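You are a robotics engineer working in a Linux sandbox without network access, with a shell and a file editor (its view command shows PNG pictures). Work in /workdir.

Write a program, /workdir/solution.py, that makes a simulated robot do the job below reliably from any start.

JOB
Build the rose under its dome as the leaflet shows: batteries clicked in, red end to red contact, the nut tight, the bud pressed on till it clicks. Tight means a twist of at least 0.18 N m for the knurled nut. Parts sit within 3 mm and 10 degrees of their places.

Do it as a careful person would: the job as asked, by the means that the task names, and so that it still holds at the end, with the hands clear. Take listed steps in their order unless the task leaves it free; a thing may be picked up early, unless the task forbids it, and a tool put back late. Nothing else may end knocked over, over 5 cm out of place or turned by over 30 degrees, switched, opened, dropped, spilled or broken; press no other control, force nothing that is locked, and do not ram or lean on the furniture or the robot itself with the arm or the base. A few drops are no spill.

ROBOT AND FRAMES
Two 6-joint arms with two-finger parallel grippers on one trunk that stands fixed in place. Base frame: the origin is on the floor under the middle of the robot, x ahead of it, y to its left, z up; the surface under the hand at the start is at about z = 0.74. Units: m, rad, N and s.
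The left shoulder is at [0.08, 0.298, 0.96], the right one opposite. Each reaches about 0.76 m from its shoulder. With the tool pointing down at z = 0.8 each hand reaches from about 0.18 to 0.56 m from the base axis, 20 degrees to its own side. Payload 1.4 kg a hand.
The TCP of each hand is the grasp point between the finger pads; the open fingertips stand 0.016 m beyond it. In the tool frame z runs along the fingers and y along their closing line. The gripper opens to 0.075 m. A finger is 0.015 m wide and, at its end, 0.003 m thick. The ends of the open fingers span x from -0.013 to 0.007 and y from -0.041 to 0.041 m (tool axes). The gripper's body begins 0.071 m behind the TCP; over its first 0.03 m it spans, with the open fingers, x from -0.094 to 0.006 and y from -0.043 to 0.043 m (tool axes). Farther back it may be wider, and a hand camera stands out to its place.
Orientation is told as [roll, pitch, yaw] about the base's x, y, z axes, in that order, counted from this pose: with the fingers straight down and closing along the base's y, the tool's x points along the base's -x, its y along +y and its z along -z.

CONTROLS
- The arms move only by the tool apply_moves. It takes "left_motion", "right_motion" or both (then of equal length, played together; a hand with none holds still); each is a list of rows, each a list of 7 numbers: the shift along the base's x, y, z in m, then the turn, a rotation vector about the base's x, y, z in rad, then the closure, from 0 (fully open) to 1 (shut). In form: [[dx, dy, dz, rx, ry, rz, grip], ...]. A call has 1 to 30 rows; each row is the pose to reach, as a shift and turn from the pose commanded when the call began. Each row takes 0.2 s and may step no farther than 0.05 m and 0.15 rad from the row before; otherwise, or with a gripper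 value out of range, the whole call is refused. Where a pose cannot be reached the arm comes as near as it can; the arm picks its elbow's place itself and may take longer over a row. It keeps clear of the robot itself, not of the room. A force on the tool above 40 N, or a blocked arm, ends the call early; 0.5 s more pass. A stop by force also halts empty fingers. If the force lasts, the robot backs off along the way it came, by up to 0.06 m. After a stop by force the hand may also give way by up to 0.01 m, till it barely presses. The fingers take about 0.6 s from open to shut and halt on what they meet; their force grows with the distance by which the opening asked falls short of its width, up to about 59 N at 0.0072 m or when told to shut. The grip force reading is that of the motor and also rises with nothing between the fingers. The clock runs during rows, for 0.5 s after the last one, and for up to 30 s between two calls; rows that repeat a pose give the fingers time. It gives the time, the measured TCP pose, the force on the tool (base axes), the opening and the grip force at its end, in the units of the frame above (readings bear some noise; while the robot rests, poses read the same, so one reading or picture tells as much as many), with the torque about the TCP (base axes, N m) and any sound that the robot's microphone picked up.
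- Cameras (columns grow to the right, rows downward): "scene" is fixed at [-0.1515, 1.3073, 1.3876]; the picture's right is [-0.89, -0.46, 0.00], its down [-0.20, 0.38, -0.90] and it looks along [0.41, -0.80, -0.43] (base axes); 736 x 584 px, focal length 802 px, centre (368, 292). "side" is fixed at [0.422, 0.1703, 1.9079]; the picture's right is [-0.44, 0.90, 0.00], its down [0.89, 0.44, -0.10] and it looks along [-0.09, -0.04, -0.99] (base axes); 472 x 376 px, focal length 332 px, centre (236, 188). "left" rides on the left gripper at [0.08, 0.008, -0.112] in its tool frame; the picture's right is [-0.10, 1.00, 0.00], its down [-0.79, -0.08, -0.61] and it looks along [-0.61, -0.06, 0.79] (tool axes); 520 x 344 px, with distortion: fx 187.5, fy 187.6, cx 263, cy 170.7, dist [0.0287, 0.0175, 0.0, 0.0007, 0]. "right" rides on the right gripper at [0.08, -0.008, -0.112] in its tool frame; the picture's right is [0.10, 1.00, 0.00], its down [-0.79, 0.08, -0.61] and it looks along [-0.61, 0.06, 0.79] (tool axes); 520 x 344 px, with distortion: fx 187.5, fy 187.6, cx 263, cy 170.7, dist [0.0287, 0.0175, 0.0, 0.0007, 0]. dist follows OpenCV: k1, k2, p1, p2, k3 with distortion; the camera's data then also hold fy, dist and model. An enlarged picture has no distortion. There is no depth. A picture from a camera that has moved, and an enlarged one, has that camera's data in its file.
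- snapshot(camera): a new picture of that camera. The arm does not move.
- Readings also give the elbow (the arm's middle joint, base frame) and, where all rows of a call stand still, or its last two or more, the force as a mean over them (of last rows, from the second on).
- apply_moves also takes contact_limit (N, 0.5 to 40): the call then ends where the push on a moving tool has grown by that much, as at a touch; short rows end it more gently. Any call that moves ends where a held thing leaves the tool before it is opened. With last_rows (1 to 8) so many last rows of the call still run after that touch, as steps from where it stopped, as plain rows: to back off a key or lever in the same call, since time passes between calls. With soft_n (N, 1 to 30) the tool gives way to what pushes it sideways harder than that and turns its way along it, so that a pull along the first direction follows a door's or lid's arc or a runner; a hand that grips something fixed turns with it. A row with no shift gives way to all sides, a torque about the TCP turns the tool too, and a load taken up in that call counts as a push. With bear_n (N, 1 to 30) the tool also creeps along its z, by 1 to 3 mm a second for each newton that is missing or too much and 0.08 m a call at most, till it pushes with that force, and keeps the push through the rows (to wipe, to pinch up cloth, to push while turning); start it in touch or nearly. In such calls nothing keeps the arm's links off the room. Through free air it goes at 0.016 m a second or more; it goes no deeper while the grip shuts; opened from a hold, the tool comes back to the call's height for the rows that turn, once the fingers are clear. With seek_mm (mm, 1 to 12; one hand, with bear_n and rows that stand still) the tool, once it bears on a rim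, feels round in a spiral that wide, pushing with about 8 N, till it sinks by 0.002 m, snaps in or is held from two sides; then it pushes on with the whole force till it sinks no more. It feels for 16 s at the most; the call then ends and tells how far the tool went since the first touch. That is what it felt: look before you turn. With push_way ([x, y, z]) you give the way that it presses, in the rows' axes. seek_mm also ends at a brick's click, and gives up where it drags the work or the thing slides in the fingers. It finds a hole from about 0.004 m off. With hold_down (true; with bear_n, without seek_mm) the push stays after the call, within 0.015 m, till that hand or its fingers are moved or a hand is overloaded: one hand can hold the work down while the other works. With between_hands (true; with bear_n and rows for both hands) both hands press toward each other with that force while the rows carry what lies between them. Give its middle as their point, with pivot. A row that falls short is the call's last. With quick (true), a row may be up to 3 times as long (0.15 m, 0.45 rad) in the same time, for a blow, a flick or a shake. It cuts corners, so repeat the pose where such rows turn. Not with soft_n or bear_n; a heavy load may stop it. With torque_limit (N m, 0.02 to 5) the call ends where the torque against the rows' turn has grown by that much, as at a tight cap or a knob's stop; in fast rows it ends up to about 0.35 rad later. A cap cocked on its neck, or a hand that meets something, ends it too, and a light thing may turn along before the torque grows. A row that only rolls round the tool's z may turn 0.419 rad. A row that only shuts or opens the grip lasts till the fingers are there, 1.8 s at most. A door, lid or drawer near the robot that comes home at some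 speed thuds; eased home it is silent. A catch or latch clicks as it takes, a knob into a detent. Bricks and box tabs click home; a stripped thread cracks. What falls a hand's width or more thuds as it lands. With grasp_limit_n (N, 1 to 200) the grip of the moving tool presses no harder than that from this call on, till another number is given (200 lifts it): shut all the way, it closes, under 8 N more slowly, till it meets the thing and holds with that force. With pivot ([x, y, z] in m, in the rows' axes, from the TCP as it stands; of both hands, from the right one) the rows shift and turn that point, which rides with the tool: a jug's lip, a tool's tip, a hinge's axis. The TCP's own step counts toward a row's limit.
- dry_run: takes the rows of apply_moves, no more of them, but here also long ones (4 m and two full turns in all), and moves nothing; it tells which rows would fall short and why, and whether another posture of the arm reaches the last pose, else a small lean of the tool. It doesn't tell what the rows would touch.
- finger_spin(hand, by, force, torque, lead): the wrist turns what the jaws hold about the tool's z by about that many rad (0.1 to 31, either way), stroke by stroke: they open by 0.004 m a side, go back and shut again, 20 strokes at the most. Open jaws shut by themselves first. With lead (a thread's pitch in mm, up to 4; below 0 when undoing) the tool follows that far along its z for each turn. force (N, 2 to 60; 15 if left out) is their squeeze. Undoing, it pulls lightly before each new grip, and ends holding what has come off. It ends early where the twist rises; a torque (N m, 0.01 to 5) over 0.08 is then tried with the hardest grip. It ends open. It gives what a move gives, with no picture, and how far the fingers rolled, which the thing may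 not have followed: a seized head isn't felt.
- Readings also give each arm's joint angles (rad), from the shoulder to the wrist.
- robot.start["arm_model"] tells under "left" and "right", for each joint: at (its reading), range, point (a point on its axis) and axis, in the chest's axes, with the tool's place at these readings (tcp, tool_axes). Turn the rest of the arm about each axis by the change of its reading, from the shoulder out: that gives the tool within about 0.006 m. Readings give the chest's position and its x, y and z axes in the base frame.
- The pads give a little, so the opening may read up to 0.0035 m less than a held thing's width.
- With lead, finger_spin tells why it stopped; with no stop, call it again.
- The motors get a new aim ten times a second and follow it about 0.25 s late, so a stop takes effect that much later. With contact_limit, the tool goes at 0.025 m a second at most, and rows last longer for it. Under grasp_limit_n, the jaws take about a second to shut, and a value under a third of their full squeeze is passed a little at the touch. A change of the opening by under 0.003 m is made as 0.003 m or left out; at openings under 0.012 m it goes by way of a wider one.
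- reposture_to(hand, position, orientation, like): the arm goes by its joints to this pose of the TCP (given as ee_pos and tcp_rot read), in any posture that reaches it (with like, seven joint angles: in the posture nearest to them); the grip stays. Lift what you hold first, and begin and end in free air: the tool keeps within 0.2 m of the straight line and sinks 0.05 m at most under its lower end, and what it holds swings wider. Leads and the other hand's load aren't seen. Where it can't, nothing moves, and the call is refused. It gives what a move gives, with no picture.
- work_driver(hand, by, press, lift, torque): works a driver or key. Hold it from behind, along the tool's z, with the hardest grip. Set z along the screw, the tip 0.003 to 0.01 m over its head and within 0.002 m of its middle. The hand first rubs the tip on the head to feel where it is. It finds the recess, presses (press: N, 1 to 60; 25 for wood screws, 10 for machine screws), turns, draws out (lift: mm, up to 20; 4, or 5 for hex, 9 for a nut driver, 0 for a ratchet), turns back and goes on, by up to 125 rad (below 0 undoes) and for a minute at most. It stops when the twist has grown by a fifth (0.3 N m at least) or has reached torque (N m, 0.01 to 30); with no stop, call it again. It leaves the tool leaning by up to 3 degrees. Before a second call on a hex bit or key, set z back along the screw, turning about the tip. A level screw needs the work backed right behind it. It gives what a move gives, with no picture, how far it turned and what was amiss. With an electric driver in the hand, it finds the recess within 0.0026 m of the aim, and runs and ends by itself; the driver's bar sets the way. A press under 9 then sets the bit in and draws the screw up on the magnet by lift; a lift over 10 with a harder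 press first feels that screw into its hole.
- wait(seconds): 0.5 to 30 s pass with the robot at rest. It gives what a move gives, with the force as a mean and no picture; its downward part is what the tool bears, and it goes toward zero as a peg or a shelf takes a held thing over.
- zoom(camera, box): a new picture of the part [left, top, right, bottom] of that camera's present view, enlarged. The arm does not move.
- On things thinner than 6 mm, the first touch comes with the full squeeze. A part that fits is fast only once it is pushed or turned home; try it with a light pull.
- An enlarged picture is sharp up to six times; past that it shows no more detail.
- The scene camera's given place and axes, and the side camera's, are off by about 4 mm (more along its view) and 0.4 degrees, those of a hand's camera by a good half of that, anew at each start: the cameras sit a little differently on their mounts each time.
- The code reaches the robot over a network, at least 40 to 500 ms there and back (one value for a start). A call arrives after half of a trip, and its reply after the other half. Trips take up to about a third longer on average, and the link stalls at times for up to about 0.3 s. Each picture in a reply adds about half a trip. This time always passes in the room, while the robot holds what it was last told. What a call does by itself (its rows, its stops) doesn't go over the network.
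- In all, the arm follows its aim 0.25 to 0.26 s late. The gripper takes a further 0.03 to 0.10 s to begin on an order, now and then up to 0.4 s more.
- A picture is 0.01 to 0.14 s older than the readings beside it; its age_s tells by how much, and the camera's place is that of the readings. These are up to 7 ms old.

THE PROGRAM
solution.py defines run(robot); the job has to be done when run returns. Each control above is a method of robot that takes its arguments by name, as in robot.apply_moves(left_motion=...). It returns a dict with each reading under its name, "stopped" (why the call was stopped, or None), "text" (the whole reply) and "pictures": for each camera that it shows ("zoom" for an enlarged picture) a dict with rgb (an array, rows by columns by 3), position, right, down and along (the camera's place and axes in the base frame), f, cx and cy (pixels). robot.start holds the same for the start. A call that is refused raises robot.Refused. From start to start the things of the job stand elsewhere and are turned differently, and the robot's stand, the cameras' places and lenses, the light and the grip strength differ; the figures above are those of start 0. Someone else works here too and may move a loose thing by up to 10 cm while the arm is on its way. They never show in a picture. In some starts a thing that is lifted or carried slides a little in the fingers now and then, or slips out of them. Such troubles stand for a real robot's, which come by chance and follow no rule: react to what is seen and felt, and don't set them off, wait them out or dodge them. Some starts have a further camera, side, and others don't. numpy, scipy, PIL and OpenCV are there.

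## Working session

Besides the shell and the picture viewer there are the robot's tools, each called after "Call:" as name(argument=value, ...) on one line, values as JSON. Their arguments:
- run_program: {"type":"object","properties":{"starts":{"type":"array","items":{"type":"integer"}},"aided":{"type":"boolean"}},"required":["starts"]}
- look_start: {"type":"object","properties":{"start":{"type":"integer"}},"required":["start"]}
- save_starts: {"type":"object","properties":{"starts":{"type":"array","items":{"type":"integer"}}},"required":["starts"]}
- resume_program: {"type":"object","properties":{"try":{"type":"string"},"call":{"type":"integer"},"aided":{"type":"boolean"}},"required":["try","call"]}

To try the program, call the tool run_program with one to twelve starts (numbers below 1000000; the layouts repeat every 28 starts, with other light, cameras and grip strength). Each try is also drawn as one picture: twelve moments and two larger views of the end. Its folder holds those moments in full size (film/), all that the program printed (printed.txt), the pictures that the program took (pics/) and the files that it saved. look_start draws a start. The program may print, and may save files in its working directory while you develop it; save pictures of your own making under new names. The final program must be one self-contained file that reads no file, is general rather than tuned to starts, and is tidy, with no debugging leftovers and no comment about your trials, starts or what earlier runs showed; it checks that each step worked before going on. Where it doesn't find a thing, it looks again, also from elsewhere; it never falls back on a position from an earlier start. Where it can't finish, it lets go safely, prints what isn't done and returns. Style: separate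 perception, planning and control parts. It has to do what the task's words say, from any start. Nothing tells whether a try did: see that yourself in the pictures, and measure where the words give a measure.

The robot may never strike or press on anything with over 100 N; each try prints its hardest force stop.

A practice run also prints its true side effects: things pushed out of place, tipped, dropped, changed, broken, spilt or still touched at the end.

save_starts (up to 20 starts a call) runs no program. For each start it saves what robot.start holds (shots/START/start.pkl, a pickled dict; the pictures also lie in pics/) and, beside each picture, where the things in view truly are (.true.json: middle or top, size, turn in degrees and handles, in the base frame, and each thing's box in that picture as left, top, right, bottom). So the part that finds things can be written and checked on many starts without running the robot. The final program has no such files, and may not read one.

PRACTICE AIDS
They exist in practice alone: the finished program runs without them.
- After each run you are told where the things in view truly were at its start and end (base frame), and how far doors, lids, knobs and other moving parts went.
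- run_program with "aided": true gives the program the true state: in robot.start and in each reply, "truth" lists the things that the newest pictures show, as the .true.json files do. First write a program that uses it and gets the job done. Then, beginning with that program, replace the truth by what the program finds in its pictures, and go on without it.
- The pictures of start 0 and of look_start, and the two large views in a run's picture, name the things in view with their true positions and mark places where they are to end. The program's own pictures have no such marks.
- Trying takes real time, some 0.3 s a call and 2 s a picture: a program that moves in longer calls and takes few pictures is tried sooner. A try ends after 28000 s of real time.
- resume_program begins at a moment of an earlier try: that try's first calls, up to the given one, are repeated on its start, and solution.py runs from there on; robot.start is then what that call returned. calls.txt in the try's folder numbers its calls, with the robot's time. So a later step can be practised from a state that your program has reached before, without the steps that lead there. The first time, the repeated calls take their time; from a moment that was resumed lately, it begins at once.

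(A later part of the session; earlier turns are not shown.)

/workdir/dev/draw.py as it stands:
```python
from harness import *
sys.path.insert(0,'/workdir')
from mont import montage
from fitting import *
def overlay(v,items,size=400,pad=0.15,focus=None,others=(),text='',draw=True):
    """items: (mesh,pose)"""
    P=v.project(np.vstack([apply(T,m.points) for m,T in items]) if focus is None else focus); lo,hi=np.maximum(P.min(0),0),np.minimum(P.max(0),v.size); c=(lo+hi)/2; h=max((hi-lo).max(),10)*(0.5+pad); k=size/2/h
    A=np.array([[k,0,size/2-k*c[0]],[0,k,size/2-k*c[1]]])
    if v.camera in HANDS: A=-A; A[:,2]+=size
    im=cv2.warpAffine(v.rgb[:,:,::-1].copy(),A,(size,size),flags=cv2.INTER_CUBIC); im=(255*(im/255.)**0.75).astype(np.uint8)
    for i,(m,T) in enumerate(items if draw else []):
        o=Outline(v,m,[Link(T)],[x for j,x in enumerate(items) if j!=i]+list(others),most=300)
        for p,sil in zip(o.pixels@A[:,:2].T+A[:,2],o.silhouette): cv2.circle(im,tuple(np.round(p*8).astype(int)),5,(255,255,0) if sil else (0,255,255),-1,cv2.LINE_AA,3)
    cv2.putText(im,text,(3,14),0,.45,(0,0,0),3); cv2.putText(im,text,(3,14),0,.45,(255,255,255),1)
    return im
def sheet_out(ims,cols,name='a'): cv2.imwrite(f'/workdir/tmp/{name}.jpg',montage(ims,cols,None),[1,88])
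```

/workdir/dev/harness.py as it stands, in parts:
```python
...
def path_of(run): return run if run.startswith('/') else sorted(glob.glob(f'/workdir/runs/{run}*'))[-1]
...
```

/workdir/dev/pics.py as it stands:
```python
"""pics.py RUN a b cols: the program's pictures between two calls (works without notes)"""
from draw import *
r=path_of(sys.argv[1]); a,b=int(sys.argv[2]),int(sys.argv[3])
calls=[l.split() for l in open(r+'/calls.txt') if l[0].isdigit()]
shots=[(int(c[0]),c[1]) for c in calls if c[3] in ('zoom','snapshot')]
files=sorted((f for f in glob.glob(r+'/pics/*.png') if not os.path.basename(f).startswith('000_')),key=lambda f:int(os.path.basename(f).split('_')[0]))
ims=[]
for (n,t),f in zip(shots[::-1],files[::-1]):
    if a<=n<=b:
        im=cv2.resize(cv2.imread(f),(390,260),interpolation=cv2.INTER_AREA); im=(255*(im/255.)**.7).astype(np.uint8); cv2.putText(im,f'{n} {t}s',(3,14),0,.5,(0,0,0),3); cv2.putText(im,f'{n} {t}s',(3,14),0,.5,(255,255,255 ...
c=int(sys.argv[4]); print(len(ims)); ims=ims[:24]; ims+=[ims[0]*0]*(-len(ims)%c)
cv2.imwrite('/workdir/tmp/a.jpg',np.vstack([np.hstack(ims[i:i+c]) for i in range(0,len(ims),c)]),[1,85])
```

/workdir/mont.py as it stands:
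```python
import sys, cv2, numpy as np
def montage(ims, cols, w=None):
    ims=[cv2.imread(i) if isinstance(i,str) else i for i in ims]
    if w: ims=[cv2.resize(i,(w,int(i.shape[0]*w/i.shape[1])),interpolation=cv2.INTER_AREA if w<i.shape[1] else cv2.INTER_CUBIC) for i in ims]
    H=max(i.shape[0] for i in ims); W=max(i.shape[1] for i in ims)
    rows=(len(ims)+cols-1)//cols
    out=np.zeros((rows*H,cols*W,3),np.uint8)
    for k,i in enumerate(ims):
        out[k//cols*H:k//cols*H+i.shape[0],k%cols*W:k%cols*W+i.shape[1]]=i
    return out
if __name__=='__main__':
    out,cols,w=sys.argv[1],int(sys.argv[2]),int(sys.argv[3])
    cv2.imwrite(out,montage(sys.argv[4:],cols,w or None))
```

```bash
cd /workdir && sed -n 226,300p runs/045_start93/notes.txt | cut -c1-170; cd dev; cat looks.py | head -20; awk '$2>330 && $2<600 && $4=="zoom" {printf "%s:%s ", $1,$2}' ../runs/045_start93/calls.txt | cut -c1-900
```

```text
[580] lowered [0. 1.7 0. ] [ 0.5 1.5 26.4] [-1.8 -1.3 25.9] 24.0
[582] pushed [-1.1 -1.8 25.6] False
[585] aim stem 0.88 d[0.1 -0.1 -0.2 0deg] base 0.75 d[0.1 -0.3 0.0 0deg] all 0.72 ri/sc
[588] lowered [-1.3 0.3 0. ] [-0.9 1.1 27.7] [-3. -1.1 25.3] 24.0
[590] pushed [-2. -2.4 25.4] False
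[593] aim stem 0.89 d[-0.1 0.0 0.2 0deg] base 0.77 d[0.0 -0.0 -0.0 0deg] all 0.76 ri/sc
[594] TROUBLE the stem does not go in
[597] hold stem 0.90 d[0.6 0.2 0.5 1deg] ri/sc
[598] seat 6.1 34.1 0.0
[602] aim stem 0.88 d[-0.5 -0.2 -0.5 1deg] base 0.75 d[-0.0 -0.1 0.0 0deg] all 0.75 ri/sc
[602] hover [ 0.8 2.7 31.6]
[605] lowered [0. 0. 0.] [-0.8 0. 27.9] [-2. -4.3 25.7] 24.0
[607] pushed [-2. -4.6 25.3] False
[610] aim stem 0.89 d[-0.1 0.0 0.2 0deg] base 0.74 d[-0.0 0.1 -0.0 1deg] all 0.78 ri/sc
[615] lowered [0.3 0. 0. ] [-0.5 0.3 27.7] [-0.6 -1.1 25.6] 24.0
[617] pushed [ 0.8 -1.6 25.8] False
[620] aim stem 0.88 d[0.1 0.0 -0.0 1deg] base 0.74 d[-0.1 0.2 -0.0 0deg] all 0.77 ri/sc
[624] lowered [ 0.7 -0.3 0. ] [ 0.6 -0.7 27.4] [-1.2 -3.1 25.8] 24.0
[626] pushed [-0.8 -3.9 25.8] False
[629] aim stem 0.89 d[-0.1 -0.0 0.0 0deg] base 0.74 d[-0.1 -1.1 0.0 0deg] all 0.76 ri/sc
[631] lowered [0.3 1. 0. ] [ 0.4 1.8 28. ] [-0.1 3.1 16.2] 24.0
[632] down [-0.5 2.6 1.3] 0.0
[637] raw [-0.3 -0.2 -0.7]
[637] CHECK stem 0.89 d[-0.3 -0.2 -0.7 1deg] base 0.70 d[-0.5 -0.7 0.1 0deg] [-0.3 -0.2 -0.7] 1 ri/sc/si
[637] ===== stem t=763
[638] PLAN front leaf right 0.5 10.0 w 14.0 None
[641] before pick leaf 0.88 d[-0.7 0.8 -0.6 2deg] ri/sc
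[642] at grasp [ 0.6 -0.7 1.3] elbow 1.59
[643] shut 12.6 56.8
[646] hold leaf 0.89 d[0.2 -0.4 -2.6 1deg] ri/sc
[646] seat 0.5 31.8 22.7
[652] aim leaf 0.88 d[-0.0 -0.1 -0.0 1deg] stem 0.91 d[-0.1 0.0 0.4 0deg] all 0.84 ri/le/si
[652] hover [ 0.7 -0.5 94.1]
[654] lowered [0. 0. 0.] [-0.4 -0.5 90.9] [ 0.4 -0.7 74.9] 88.0
[655] down [ 0.6 -1.3 22. ] 22.7
[660] raw [ 0.4 0.1 -0.5]
[660] CHECK leaf 0.84 d[0.4 0.1 -0.5 3deg] stem 0.91 d[-0.3 -0.1 0.2 1deg] [ 0.4 0.1 -0.5] 3 ri/le/sc
[660] ===== front leaf t=800
[661] PLAN left leaf right 0.6 6.8 w 14.0 None
[664] before pick leaf 0.90 d[-0.1 0.3 0.1 1deg] ri/sc
[665] at grasp [-0.1 0.2 0.9] elbow 2.27
[666] shut 12.6 57.3
[669] hold leaf 0.83 d[-0.6 -0.1 0.5 1deg] ri/sc
[669] seat 0.7 16.2 0.0
[674] aim leaf 0.82 d[0.1 0.0 -0.1 1deg] stem 0.91 d[0.5 -1.1 0.3 1deg] all 0.88 ri/le/sc
[674] hover [-1. 0. 84.1]
[676] lowered [0. 0. 0.] [-1. 0.2 76.4] [-1.3 0.5 59.6] 74.0
[677] down [-1.2 -0. -0.5] 0.0
[682] raw [ 0.1 0.2 -0.4]
[682] CHECK leaf 0.87 d[0.1 0.2 -0.4 2deg] stem 0.88 d[-0.8 -0.2 -0.0 1deg] [ 0.1 0.2 -0.4] 2 ri/sc/le
[682] ===== left leaf t=828
[683] PLAN right leaf right 4.2 12.8 w 14.0 None
[687] before pick leaf 0.89 d[0.3 1.3 -0.1 1deg] ri/sc
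[688] at grasp [-1. -1.1 0.5] elbow 2.28
[689] shut 12.4 56.3
[692] hold leaf 0.88 d[0.3 0.4 0.0 2deg] ri/sc
[697] before handover leaf 0.86 d[-0.1 0.1 0.2 1deg] le/ri/sc
[698] at grasp [-0.2 1.4 -1.4] elbow 2.54
[699] shut 6.3 57.3
[703] hold leaf 0.84 d[0.5 0.7 0.8 3deg] le/ri
[703] seat 0.7 87.4 0.0
[709] aim leaf 0.79 d[0.5 0.2 -0.7 1deg] stem 0.90 d[-0.2 0.1 0.3 0deg] all 0.86 le/si/ri
[709] hover [ 1. 1.4 64.5]
[711] lowered [0. 0. 0.] [-0. -0.1 61.3] [ 0.2 1.1 46.2] 60.0
[712] down [ 1.5 -5.3 28.6] 0.0
[714] TROUBLE stopped in row 4 (left hand): the arm was blocked; the commanded pose is now the measured one
[716] regain left [0.2 0.0 2.0 0deg] True
[718] hold leaf 0.82 d[0.1 -0.2 -0.3 1deg] le/si
[719] regain right [0.1 0.6 0.0 0deg] True
[720] seat 0.7 88.1 0.0
[725] aim leaf 0.80 d[0.0 0.1 -0.1 0deg] stem 0.91 d[-0.1 1.3 0.1 1deg] all 0.87 le/si/ri
[725] hover [ 2.1 2.1 65.3]
[727] lowered [0. 0. 0.] [-0.1 -1. 62.4] [-1. -1.1 46.2] 60.0
[728] down [-0.7 -0.6 -0.1] 0.0
[733] raw [-0.1 -0.2 -0.8]
"""looks.py RUN first last [cols]"""
from draw import *
r=path_of(sys.argv[1]); a,b=int(sys.argv[2]),int(sys.argv[3]); F=[f for f in sorted(glob.glob(r+'/looks/*.jpg')) if a<=int(os.path.basename(f)[:4])<=b]
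print(len(F)); cv2.imwrite('/workdir/tmp/a.jpg',montage(F[:24],int(sys.argv[4]) if len(sys.argv)>4 else 4,None),[1,85])
272:332.8 273:333.0 301:373.8 302:374.0 315:390.3 316:390.5 320:398.7 321:398.9 327:407.1 328:407.4 331:411.4 332:411.6 334:413.6 335:413.8 342:423.0 343:423.3 351:433.9 352:434.1 358:442.0 359:442.1 365:450.0 366:450.2 375:462.3 376:462.5 382:470.3 383:470.6 389:478.5 390:478.7 398:489.2 399:489.5 406:498.7 407:498.9 413:506.6 414:506.8 417:510.2 418:510.4 422:514.2 423:514.4 430:523.7 431:523.9 438:533.0 439:533.2 447:544.0 448:544.3 454:552.1 455:552.3 462:561.5 463:561.7 469:569.6 470:569.8 478:580.5 479:580.7 486:590.0 487:590.1 494:599.4 495:599.6 
```

```bash
cd /workdir/dev; python3 - <<'EOF'
from draw import *
r=path_of('045_start93')
F=[f for f in sorted(glob.glob(r+'/looks/*.jpg'))]
import os
names=[os.path.basename(f) for f in F]
print([n for n in names if 255<=int(n[:4])<=290], [n for n in names if 505<=int(n[:4])<=535])
EOF
python3 pics.py 045_start93 240 305 6
```

```text
['0255_024_0.jpg', '0255_024_1.jpg', '0264_025_0.jpg', '0264_025_1.jpg', '0273_026_0.jpg', '0273_026_1.jpg'] ['0506_055_0.jpg', '0506_055_1.jpg', '0511_056_0.jpg', '0511_056_1.jpg', '0518_057_0.jpg', '0518_057_1.jpg', '0526_058_0.jpg', '0526_058_1.jpg', '0533_059_0.jpg', '0533_059_1.jpg']
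10
```

View /workdir/tmp/a.jpg

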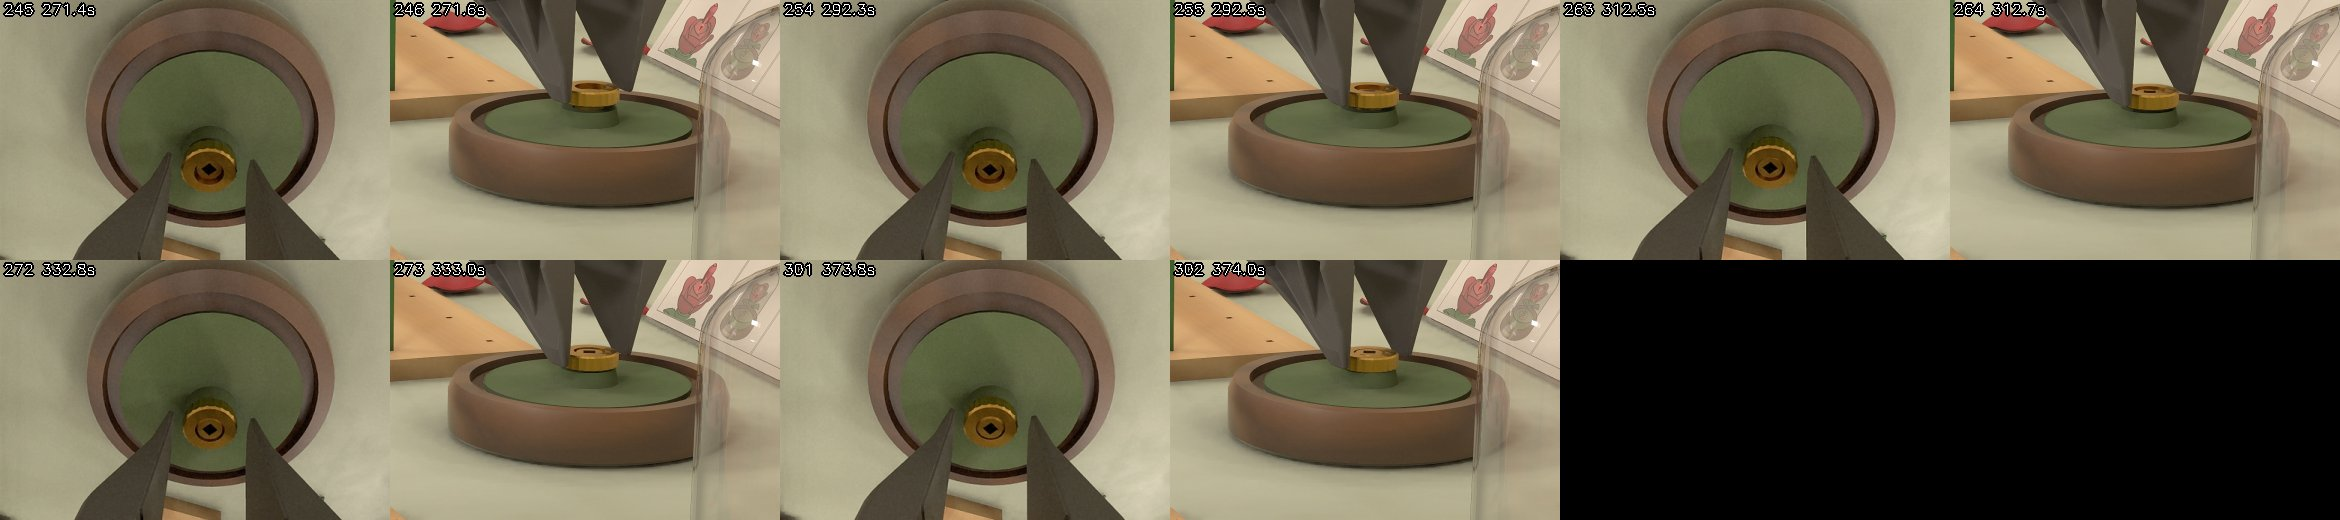

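```bash
cd /workdir/dev; python3 - <<'EOF'
from draw import *
r=path_of('045_start93')
F=[f for f in sorted(glob.glob(r+'/looks/*.jpg'))]
import os
sel=[f for f in F if int(os.path.basename(f)[:4]) in (335,343,629)]
print(sel)
cv2.imwrite('/workdir/tmp/a.jpg',montage(sel,2,None),[1,88])
EOF
```

```text
['/workdir/runs/045_start93/looks/0335_032_0.jpg', '/workdir/runs/045_start93/looks/0335_032_1.jpg', '/workdir/runs/045_start93/looks/0343_033_0.jpg', '/workdir/runs/045_start93/looks/0343_033_1.jpg', '/workdir/runs/045_start93/looks/0629_071_0.jpg', '/workdir/runs/045_start93/looks/0629_071_1.jpg']
```

View /workdir/tmp/a.jpg

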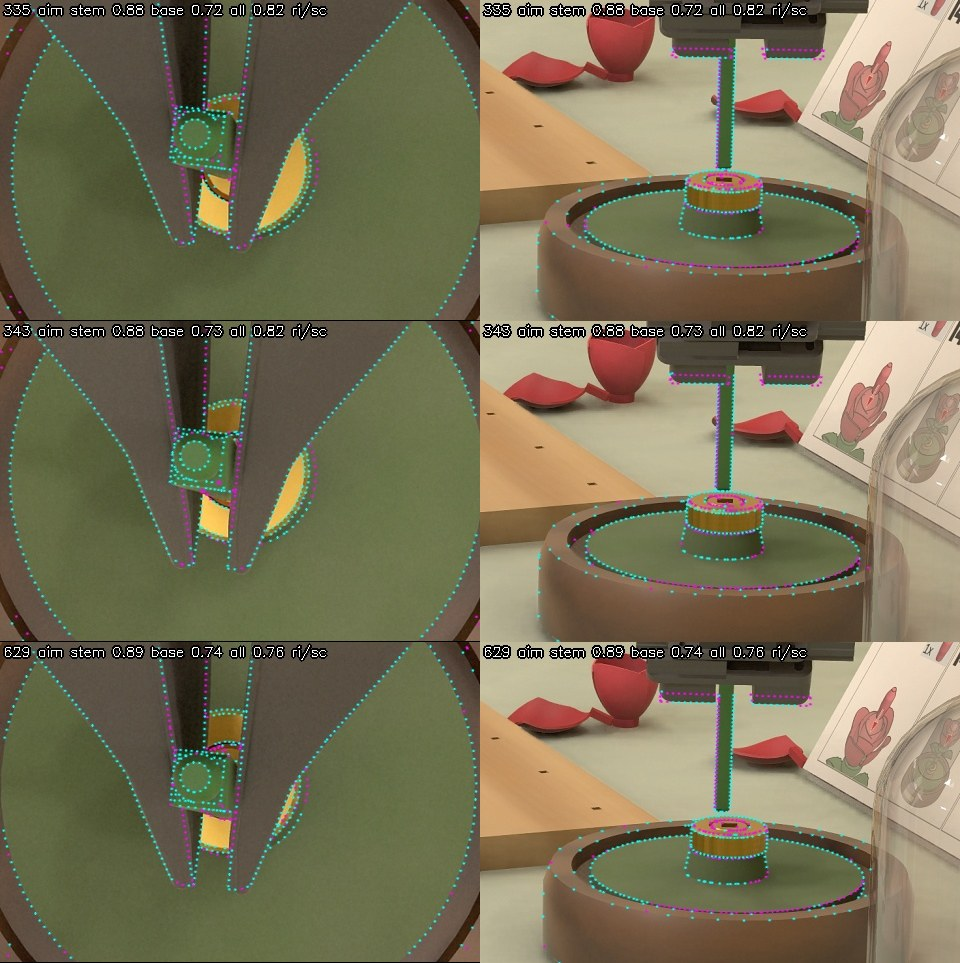

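```bash
cd /workdir && cat src/sight.py src/scout.py | grep -v "^from\|^import"
```

```text
# ----------------------------------------------------------------------------
# Close looks: parts, what they go into and the hands, all fitted to the same pictures.
# ----------------------------------------------------------------------------
WIDE = (5 * MM, 2.5 * MM, 1.3 * MM, 0.8 * MM)
CERTAIN, LIKELY, POSSIBLE = 0.68, 0.52, 0.42
STANDING = spread([2 * MM, 2 * MM, 0.3 * MM], [3e-3, 3e-3, 2 * DEG])
ADRIFT = spread([8 * MM, 8 * MM, 0.3 * MM], [3e-3, 3e-3, 2 * DEG])
SLIDES = 12 * MM * np.array([0 * UP, X_AXIS, -X_AXIS, Y_AXIS, -Y_AXIS])
SEATED = spread([0.25 * MM, 0.25 * MM, 0.4 * MM], [1.2 * DEG, 1.2 * DEG, 2.5 * DEG])


def loose(kind, shift=4 * MM, angle=8 * DEG):
    return free_link(kind, np.eye(4), shift, angle).covariance


def built_doubts(thing):
    """The doubts about a built-in part and all that carries it."""
    return {thing: STANDING} if thing.holder is None else {**built_doubts(thing.holder), thing: SEATED}


def neighbour_doubts(bench, holder, spot):
    """The doubts about what carries a part, and about the other parts that it carries near this spot."""
    return {**built_doubts(holder), **{thing: SEATED for thing in bench.things
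                                       if thing.holder is holder and np.linalg.norm(thing.middle - spot) < 0.035}}


def marks_on(thing, below=np.inf):
    """A few points spread over a thing, up to this height over its lowest."""
    points = apply(thing.pose, thing.kind.mesh.scatter(4 * MM)[0])
    points = points[points[:, 2] < points[:, 2].min() + below]
    return points[::len(points) // 30 + 1]


def swung(thing):
    """Poses in the hand to which a part may have swung between the fingertips."""
    tips = pose((FINGERTIP - 4 * MM) * UP)
    return [tips @ at(pitch=angle) @ inverse(tips) @ thing.local for angle in ((4, -4, 9, -9) if thing.kind is DOME else (12, -12))]


def box(centre, radius):
    return centre + radius * np.vstack([np.eye(3), -np.eye(3)])


def hole_spin(view, base):
    """The angle by which the dark, square hole in the base's post shows turned against the base's pose; 0 if it is unclear."""
    across = np.arange(-6, 6.1, 0.25)
    cells = np.ravel(across[:, None] + 1j * across)
    points = apply(base.pose, np.column_stack([cells.real, cells.imag, np.full(len(cells), POST_TOP)]) * MM)
    light = view.sample(view.project(points)[None])[0].sum(1)
    hole, face = np.median(light[abs(cells) < 2]), np.median(light[abs(abs(cells) - 5.5) < 0.5])
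    dark = cells[(light < (hole + face) / 2) & (abs(cells) < 5.8)]
    if hole > 0.75 * face or not 0.75 < len(dark) * 0.25 ** 2 / 6.5 ** 2 < 1.3:
        return 0.0
    corners = (dark - dark.mean()) ** 4
    note("hole %.2f %.2f %.2f" % (hole / face, len(dark) / 16 / 42.25, abs(corners.sum()) / abs(corners).sum()))  # dev
    return np.angle(-corners.sum()) / 4 * (abs(corners.sum()) > 0.25 * abs(corners).sum())


class Look:
    """The outcome of a fit; nothing changes until it is adopted."""

    def __init__(self, fit, links, tools):
        self.fit, self.links, self.tools = fit, links, tools

    def agreement(self, *things):
        shares, counts = np.transpose([self.fit.agreement(self.links[thing]) for thing in things])
        return shares @ counts / max(counts.sum(), 25)

    def misplaced(self, thing):
        """Whether the things that were fitted beside this one should show, but do not."""
        others = [other for other in self.links if other is not thing]
        return sum(self.fit.agreement(self.links[other])[1] for other in others) > 60 and self.agreement(*others) < 0.35

    def adopt(self):
        for thing, link in self.links.items():
            thing.local = link.pose
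        return self

    def ground(self, thing):
        """Raises a loose thing out of the table, and the hands with it, as an arm far out is unsure of its height."""
        rise = grounded(thing.kind, self.links[thing].pose) @ inverse(self.links[thing].pose)
        for link in (self.links[thing], *self.tools.values()):
            link.pose = rise @ link.pose
        return self

    def correction(self, arm):
        """What turns a pose among the things into the pose that this arm has to be sent to."""
        stance = next(stance for stance in self.tools if stance.model is arm.model)
        return stance.tool @ inverse(self.tools[stance].pose)


class Sight:
    def __init__(self, rig, cameras, bench):
        self.rig, self.cameras, self.bench = rig, cameras, bench

    def eye(self, camera):
        return self.cameras.lens(camera).pose[:3, 3]

    def worth(self, lens, marks, eyes, stances):
        """How much a camera adds to the views of these marks that were had from these other places."""
        middle = marks.mean(0)
        way = lens.pose[:3, 3] - middle
        clear = lens.inside(lens.project(marks), 8) & (way @ lens.pose[:3, 2] < 0)
        if not clear.any():
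            return 0.0
        others = [thing.shape for thing in self.bench.things if np.linalg.norm(thing.middle - middle) > 0.03]
        clear &= ~meets(lens, marks, others + robot_shapes(stances), 5 * MM)[0]
        crossing = min((np.linalg.norm(np.cross(unit(way), unit(eye - middle))) for eye in eyes), default=1)
        return min(1, lens.focal * SHARPEST_ZOOM * MM / np.linalg.norm(way) / 2.5) * clear.mean() * crossing

    def witnesses(self, main, marks):
        """The other cameras with their worth, the best first."""
        worths = {camera: self.worth(self.cameras.lens(camera), marks, [self.eye(main)], self.rig.stances())
                  for camera in self.cameras.lenses if camera != main}
        return sorted(worths.items(), key=lambda entry: -entry[1])

    def worth_from(self, hand, joints, marks, eyes):
        """The worth that this hand's camera would have at another posture."""
        model = self.rig.arms[hand].model
        stances = {**self.rig.stances(), hand: Stance(model, joints - model.values[model.ZERO], np.zeros(6), 0.02)}
        lens = copy.copy(self.cameras.lens(hand))
        lens.links = [Link(model.forward(joints) @ model.camera_in_tool)]
        return self.worth(lens, marks, eyes, stances)

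    def pictures(self, main, marks, points, more=1):
        """Enlarged pictures that hold these points, from the main camera and those that add most on the marks."""
        cameras = [main] + [camera for camera, worth in self.witnesses(main, marks)[:more] if worth > 0.12]
        views = [self.cameras.enlarge(camera, points) for camera in cameras]
        return [view for view in views if view]

    def examine(self, views, doubts, reaches=WIDE, guesses=None):
        """Fits these things, each within its doubt of where it is on its holder, or of a guess at that."""
        tools = self.cameras.calibration.place(views)
        links = {thing: Link((guesses or {}).get(thing, thing.local), doubt) for thing, doubt in doubts.items()}

        def chain(holder, view):
            if holder is None:
                return []
            if not isinstance(holder, Thing):
                return [tools[view.stances[holder.hand]]]
            return chain(holder.holder, view) + [links.get(holder) or Link(holder.local)]

        middle = np.mean([thing.middle for thing in doubts], 0)
        sightings = [(view, thing.kind.mesh, chain(thing, view)) for view in views for thing in doubts]
        sightings += [(view, fingers_shape(stance.width), [tools[stance]]) for view in views for stance in view.stances.values()
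                      if np.linalg.norm(stance.tool[:3, 3] - middle) < 0.25]
        scenery = {view: self.bench.scenery(middle, *doubts) + robot_shapes(view.stances, False) for view in views}
        return Look(Fit(sightings, scenery.get).solve(reaches), links, tools)

    def anchor(self, views, doubts):
        """As examine; if the base, with what is built on it, has slid, it is followed."""
        look, base = self.examine(views, doubts), next((thing for thing in doubts if thing.kind is BASE), None)
        built = [thing for thing in doubts if thing is base or thing.holder in doubts]
        if base and look.agreement(*built) < LIKELY:
            for shift in SLIDES:
                wide = self.examine(views, {**doubts, base: ADRIFT}, (12 * MM, 8 * MM, *WIDE), {base: shifted(base.local, shift)})
                note("slid?", shift, "%.2f %.2f" % (look.agreement(*built), wide.agreement(*built)), wide.links[base].pose[:3, 3] - base.local[:3, 3])  # dev
                if wide.agreement(*built) > max(LIKELY, look.agreement(*built) + 0.15):
                    base.local = wide.links[base].pose
                    return self.examine(views, doubts)
        return look

    def locate(self, views, thing, doubts, guesses=()):
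        """As anchor; if the thing is not surely where it is expected, these guesses and the poses near it are tried."""

        def trials():
            yield from guesses
            if thing.kind in (CALYX, LARGE_RING, SMALL_RING):
                yield from (thing.local @ at(yaw=quarter * 90 / thing.kind.symmetry) for quarter in (2, 1, -1))
            holder = thing.pose @ inverse(thing.local)
            for found in itertools.islice(nearby_poses(thing.kind, thing.pose, views, self.bench.scenery(thing.middle, thing)), 5):
                yield inverse(holder) @ found

        best = self.anchor(views, doubts)
        merit = best.agreement(thing) + 0.04
        for guess in trials() if merit < CERTAIN + 0.04 else ():
            look = self.examine(views, {**doubts, thing: loose(thing.kind)}, WIDE, {thing: guess})
            if look.agreement(thing) > merit:
                best, merit = look, look.agreement(thing)
                if merit > CERTAIN + 0.08:
                    break
        return best

# ----------------------------------------------------------------------------
# Noticing that things have moved, and finding them again.
# ----------------------------------------------------------------------------
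STRAY = 0.14


class Scout:
    def __init__(self, hands):
        self.hands, self.rig, self.bench, self.sight = hands, hands.rig, hands.bench, hands.sight
        self.cameras, self.shown = self.sight.cameras, {}

    def colour_shares(self, view, thing):
        """How surely each point on a thing shows in its own colour; nan where it is hidden."""
        mesh = thing.kind.mesh
        points, faces = mesh.scatter(max(3 * MM, mesh.radius / 20))
        solid = mesh.colours[faces] != GLASS
        points, colours = apply(thing.pose, points[solid]), mesh.colours[faces[solid]]
        clear = view.shows(points) & ~meets(view, points, [other.shape for other in self.bench.things], 3 * MM)[0]
        shares = view.palette(view.sample(view.project(points)[None])[0])[np.arange(len(points)), colours]
        return np.where(clear, shares, np.nan)

    def moved_things(self):
        """The loose things that have lost their colour in a fixed camera's picture since they last showed in it."""
        view, moved = self.cameras.take("scene"), []
        for thing in self.bench.things:
            if thing.holder is None and thing.kind is not LEAFLET:
                shares = self.colour_shares(view, thing)
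                place, before = self.shown.get(thing, (thing.middle, shares))
                if np.linalg.norm(place - thing.middle) > 4 * MM:
                    place, before = thing.middle, shares
                both = np.isfinite(shares + before)
                if before[both].sum() > max(4, 0.2 * np.nansum(before)) and shares[both].sum() < 0.55 * before[both].sum():
                    note("moved", thing.kind.name, "%.1f %.1f" % (before[both].sum(), shares[both].sum()))  # dev
                    moved.append(thing)
                self.shown[thing] = place, np.where(np.isfinite(shares), shares, before)
        return moved

    def empty_hands(self):
        return [hand for hand in HANDS if not self.hands.load(hand)]

    def views_round(self, marks, points, count):
        """Pictures of these points from so many lookouts of each empty hand, and from the fixed cameras."""
        views = []
        for hand in self.empty_hands():
            self.hands.rise(hand)
            self.hands.park(hand)
        for hand in self.empty_hands():
            for _ in range(count):
                if self.hands.post(hand, marks, [view.pose[:3, 3] for view in views], -0.1):
                    views += filter(None, [self.cameras.enlarge(hand, points)])
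            self.hands.park(hand)
        return views + list(filter(None, [self.cameras.enlarge(camera, points) for camera in self.cameras.fixed]))

    def views_of_bench(self, swing):
        """The first round of pictures again, with the arms swung aside by this angle."""
        views = []
        for hand in self.empty_hands():
            for posture in SURVEY_POSTURES + swing * np.eye(6)[0]:
                if self.hands.travel(hand, posture):
                    views += self.cameras.beyond_fingers(hand)
            self.hands.park(hand)
        return views + [view for camera in self.cameras.fixed for view in self.cameras.tiles(camera, BENCH, 2.6)]

    def take_in(self, views, low, high, lost=None):
        """Brings the bench up to date with what these views show of a stretch of it."""
        bench, bases = self.bench, self.bench.of(BASE)
        self.cameras.calibration.pin(views)
        before = list(bench.things)
        bench.drop_unseen(views, low, high, lost)
        chart = Chart(views, low, high)
        bench.find_flat_things(chart)
        bench.find_tall_things(chart)
        bench.find_small_parts(chart)
        for thing in bench.of(BASE) + bench.of(CALYX):
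            if thing not in before:
                thing.pose = spun_to_marks(thing.kind, thing.pose, best_views(views, thing.middle, thing.kind.mesh.radius, 8))
        for old in bases:
            for new in bench.of(BASE):
                old.pose = new.pose
                bench.things.remove(new)
            bench.things.append(old)
        for thing in bench.things:  # dev
            if thing not in before:  # dev
                note("found", thing.kind.name, "%.2f" % thing.agreement, thing.middle, thing.kind.unrest(thing.pose) / DEG + 1)  # dev

    def views_of_base(self):
        base = self.bench.of(BASE)[0]
        return self.views_round(marks_on(base) + 0.02 * UP, np.vstack([box(base.middle, 0.09), base.middle + 0.14 * UP]), 3)

    def search_base(self, kind):
        if self.bench.of(BASE) and kind is not DOME:
            middle, views = self.bench.of(BASE)[0].middle[:2], self.views_of_base()
            self.cameras.calibration.pin(views)
            self.bench.find_on_base(kind, Chart(views, middle - 0.09, middle + 0.09))
            for thing in self.bench.of(kind):  # dev
                note("on base?", thing.kind.name, "%.2f" % thing.agreement, thing.middle)  # dev

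    def search(self, kind, lost=None, in_seat=bool):
        """Looks round where a thing was lost, over the whole bench, in its seat and on the base; tells whether none is lacking.

        The bench goes first, since a part is easily mistaken among the rose's own.
        """
        if lost:
            spot = np.r_[lost.middle[:2], TABLE_HEIGHT + 0.01]
            marks = spot + np.stack(np.meshgrid(*[np.linspace(-0.07, 0.07, 5)] * 2, [0]), -1).reshape(-1, 3)
            reach = STRAY + (kind.mesh.radius if kind in UPRIGHT else 0)
            points = np.vstack([box(spot, reach)[[0, 1, 3, 4]], spot + 2 * kind.mesh.middle])
            self.take_in(self.views_round(marks, points, 3), spot[:2] - reach, spot[:2] + reach, lost)
        for swing in (0.0, 0.15):
            if self.bench.lacks(kind):
                self.take_in(self.views_of_bench(swing), BENCH_LOW, BENCH_HIGH)
            if self.bench.lacks(kind) and not in_seat():
                self.search_base(kind)
        return not self.bench.lacks(kind)

    def lies_elsewhere(self, thing):
        """Whether one more loose thing of a built-in part's kind turns up, and not in that part's place."""
        self.bench.things.remove(thing)
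        try:
            self.search(thing.kind, thing)
        finally:
            self.bench.things = [other for other in self.bench.things
                                 if other.kind is not thing.kind or np.linalg.norm(other.middle - thing.middle) > 4 * MM] + [thing]
        return len(self.bench.of(thing.kind)) > thing.kind.count
```

```bash
cd /workdir && cat runs/045_start96/printed.txt | cut -c1-200; awk '/===== small ring/,/===== bud/' runs/045_start96/notes.txt | cut -c1-170 | head -90
```

```text
back petal: the fingers missed the petal
bud: no hand can seat the bud
bud: it does not click
The rose stands under its dome.
[706] ===== small ring t=986
[707] PLAN bud left 0.9 46.7 w 35.3 makeshift None
[710] before pick bud 0.78 d[-0.6 -0.9 -1.6 1deg] le/sc
[712] at grasp [0.4 0.6 0.7] elbow 0.94
[713] shut 33.7 59.4
[716] hold bud 0.78 d[-0.2 0.1 -0.2 1deg] le/sc
[716] stage [413.5 159.7 748.6]
[720] PLAN bud left 2.6 19.0 w 17.0 None
[723] before pick bud 0.87 d[0.6 -0.2 0.5 2deg] le/sc
[724] at grasp [ 1. -1.5 1.6] elbow 1.79
[726] at grasp [-0.3 -0.3 -0.6] elbow 1.80
[727] shut 14.8 59.1
[730] hold bud 0.73 d[-0.6 0.0 2.0 4deg] le/si
[730] stage [408. 161.7 748.6]
[734] PLAN bud left 2.6 19.0 w 17.0 None
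[737] before pick bud 0.87 d[0.1 0.6 0.2 3deg] le/sc
[738] at grasp [ 0.2 -0.3 1.2] elbow 1.54
[739] shut 15.2 59.2
[742] hold bud 0.70 d[-1.8 0.0 0.0 4deg] le/si
[742] stage [342. 161.7 748.6]
[746] PLAN bud left 2.6 19.0 w 17.0 None
[749] before pick bud 0.82 d[-0.5 0.9 -0.8 3deg] le/sc
[750] at grasp [ 0.2 -0.5 0.7] elbow 1.60
[751] shut 15.2 59.2
[754] hold bud 0.74 d[-0.4 0.2 -1.9 2deg] le/sc
[754] stage [473.5 159.7 748.6]
[758] PLAN bud left 2.6 19.0 w 17.0 None
[761] before pick bud 0.87 d[-0.3 2.2 -0.4 2deg] le/sc
[762] at grasp [1.3 0.4 1.9] elbow 1.56
[764] at grasp [-0.1 0.1 0.3] elbow 1.58
[765] shut 15.2 59.3
[768] hold bud 0.71 d[-1.8 0.1 1.1 4deg] le/si
[768] stage [358. 155.9 748.6]
[772] PLAN bud left 2.6 19.0 w 17.0 None
[775] before pick bud 0.84 d[-1.0 1.7 0.3 3deg] le/sc
[776] at grasp [ 1. -0.3 0.1] elbow 2.24
[777] shut 14.8 58.6
[780] hold bud 0.72 d[-0.5 0.1 -0.8 4deg] le/si
[780] stage [368.5 219.7 748.6]
[784] PLAN bud left 2.6 19.0 w 17.0 None
[787] before pick bud 0.85 d[-2.2 1.0 0.9 3deg] le/sc
[788] at grasp [-0.6 -0.9 0.4] elbow 2.19
[789] shut 14.8 58.9
[792] hold bud 0.71 d[-1.3 0.0 1.5 4deg] le/si
[792] stage [297. 206.7 748.6]
[796] TROUBLE no hand can seat the bud
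[797] PLAN bud left 2.6 19.0 w 17.0 None
[800] before pick bud 0.84 d[3.7 1.9 0.4 3deg] le/sc
[801] at grasp [ 0.2 -0.2 0.6] elbow 1.96
[802] shut 14.8 58.5
[804] hold bud 0.74 d[-0.9 0.1 -1.4 4deg] le
[804] stage [318. 266.7 748.6]
[808] PLAN bud left 2.6 19.0 w 17.0 None
[811] before pick bud 0.81 d[-4.0 1.7 1.1 3deg] le/sc
[812] at grasp [ 1.3 -0. 0.7] elbow 2.28
[813] shut 15.2 59.0
[816] hold bud 0.68 d[-3.1 0.1 1.4 5deg] le/si
[816] stage [402. 128.3 748.6]
[820] PLAN bud left 2.6 19.0 w 17.0 None
[823] before pick bud 0.85 d[-1.1 1.2 -1.1 2deg] le/sc
[824] at grasp [0.1 0.1 1.1] elbow 1.94
[825] shut 15.2 58.6
[828] hold bud 0.78 d[0.3 0.2 -0.9 1deg] le/sc
[828] seat 1.6 72.5 0.0
[834] aim bud 0.81 d[-0.2 -0.0 -0.3 1deg] stem 0.00 d[0.1 0.1 -0.0 0deg] all 0.85 le/sc/ri
[834] hover [-1. -0.7 21.3]
[839] lowered [0. 0. 0.] [1. 0.3 9.4] [ 2.1 -1.6 2.3] 5.0
[844] raw [0.1 0.9 1.4]
[844] CHECK bud 0.87 d[0.1 0.9 -0.6 1deg] stem 0.00 d[0.2 -0.6 0.1 1deg] [0.1 0.9 0. ] 1 le/ri/sc
[844] poke right 2.0 16.0
[849] before press bud 0.82 d[-0.1 -0.5 -0.1 1deg] ri/si/sc
[852] on top [0.6 -1.2 -1.0 0deg]
[853] shut 15.2 [0.7 -1.7 -0.5 0deg]
[855] snap 16 [ 515.2 -300.8 914.1] False 56.4
[857] snap 21 [ 516.1 -300.5 913.2] False 74.9
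[862] raw [ 0.9 -1. -0.9]
[862] CHECK bud 0.83 d[0.8 -1.3 -2.1 4deg] stem 0.00 d[0.0 0.6 -0.2 2deg] [ 0.9 -1. -0.9] 4 ri/si/sc
[862] TROUBLE it does not click
[863] regain right [0.2 -0.4 0.2 0deg] True
[866] raw [ 1. -1.2 -0.9]
[866] CHECK bud 0.83 d[0.1 -0.2 -0.0 0deg] stem 0.00 d[0.0 0.4 0.0 1deg] [ 1. -1.2 -0.9] 4 ri/sc
[866] poke right 2.1 11.0
[870] before press bud 0.82 d[-0.2 0.1 0.1 0deg] ri/sc/si
[873] on top [-0.7 -0.2 0.5 0deg]
[874] shut 14.4 [-0.3 0.0 0.3 0deg]
[879] raw [-0.5 -0.4 0.1]
[879] CHECK bud 0.82 d[-0.5 -0.4 0.1 1deg] stem 0.00 d[0.2 -0.1 -0.1 1deg] [-0.5 -0.4 0.1] 1 ri/sc/si
[879] ===== bud t=1229
```

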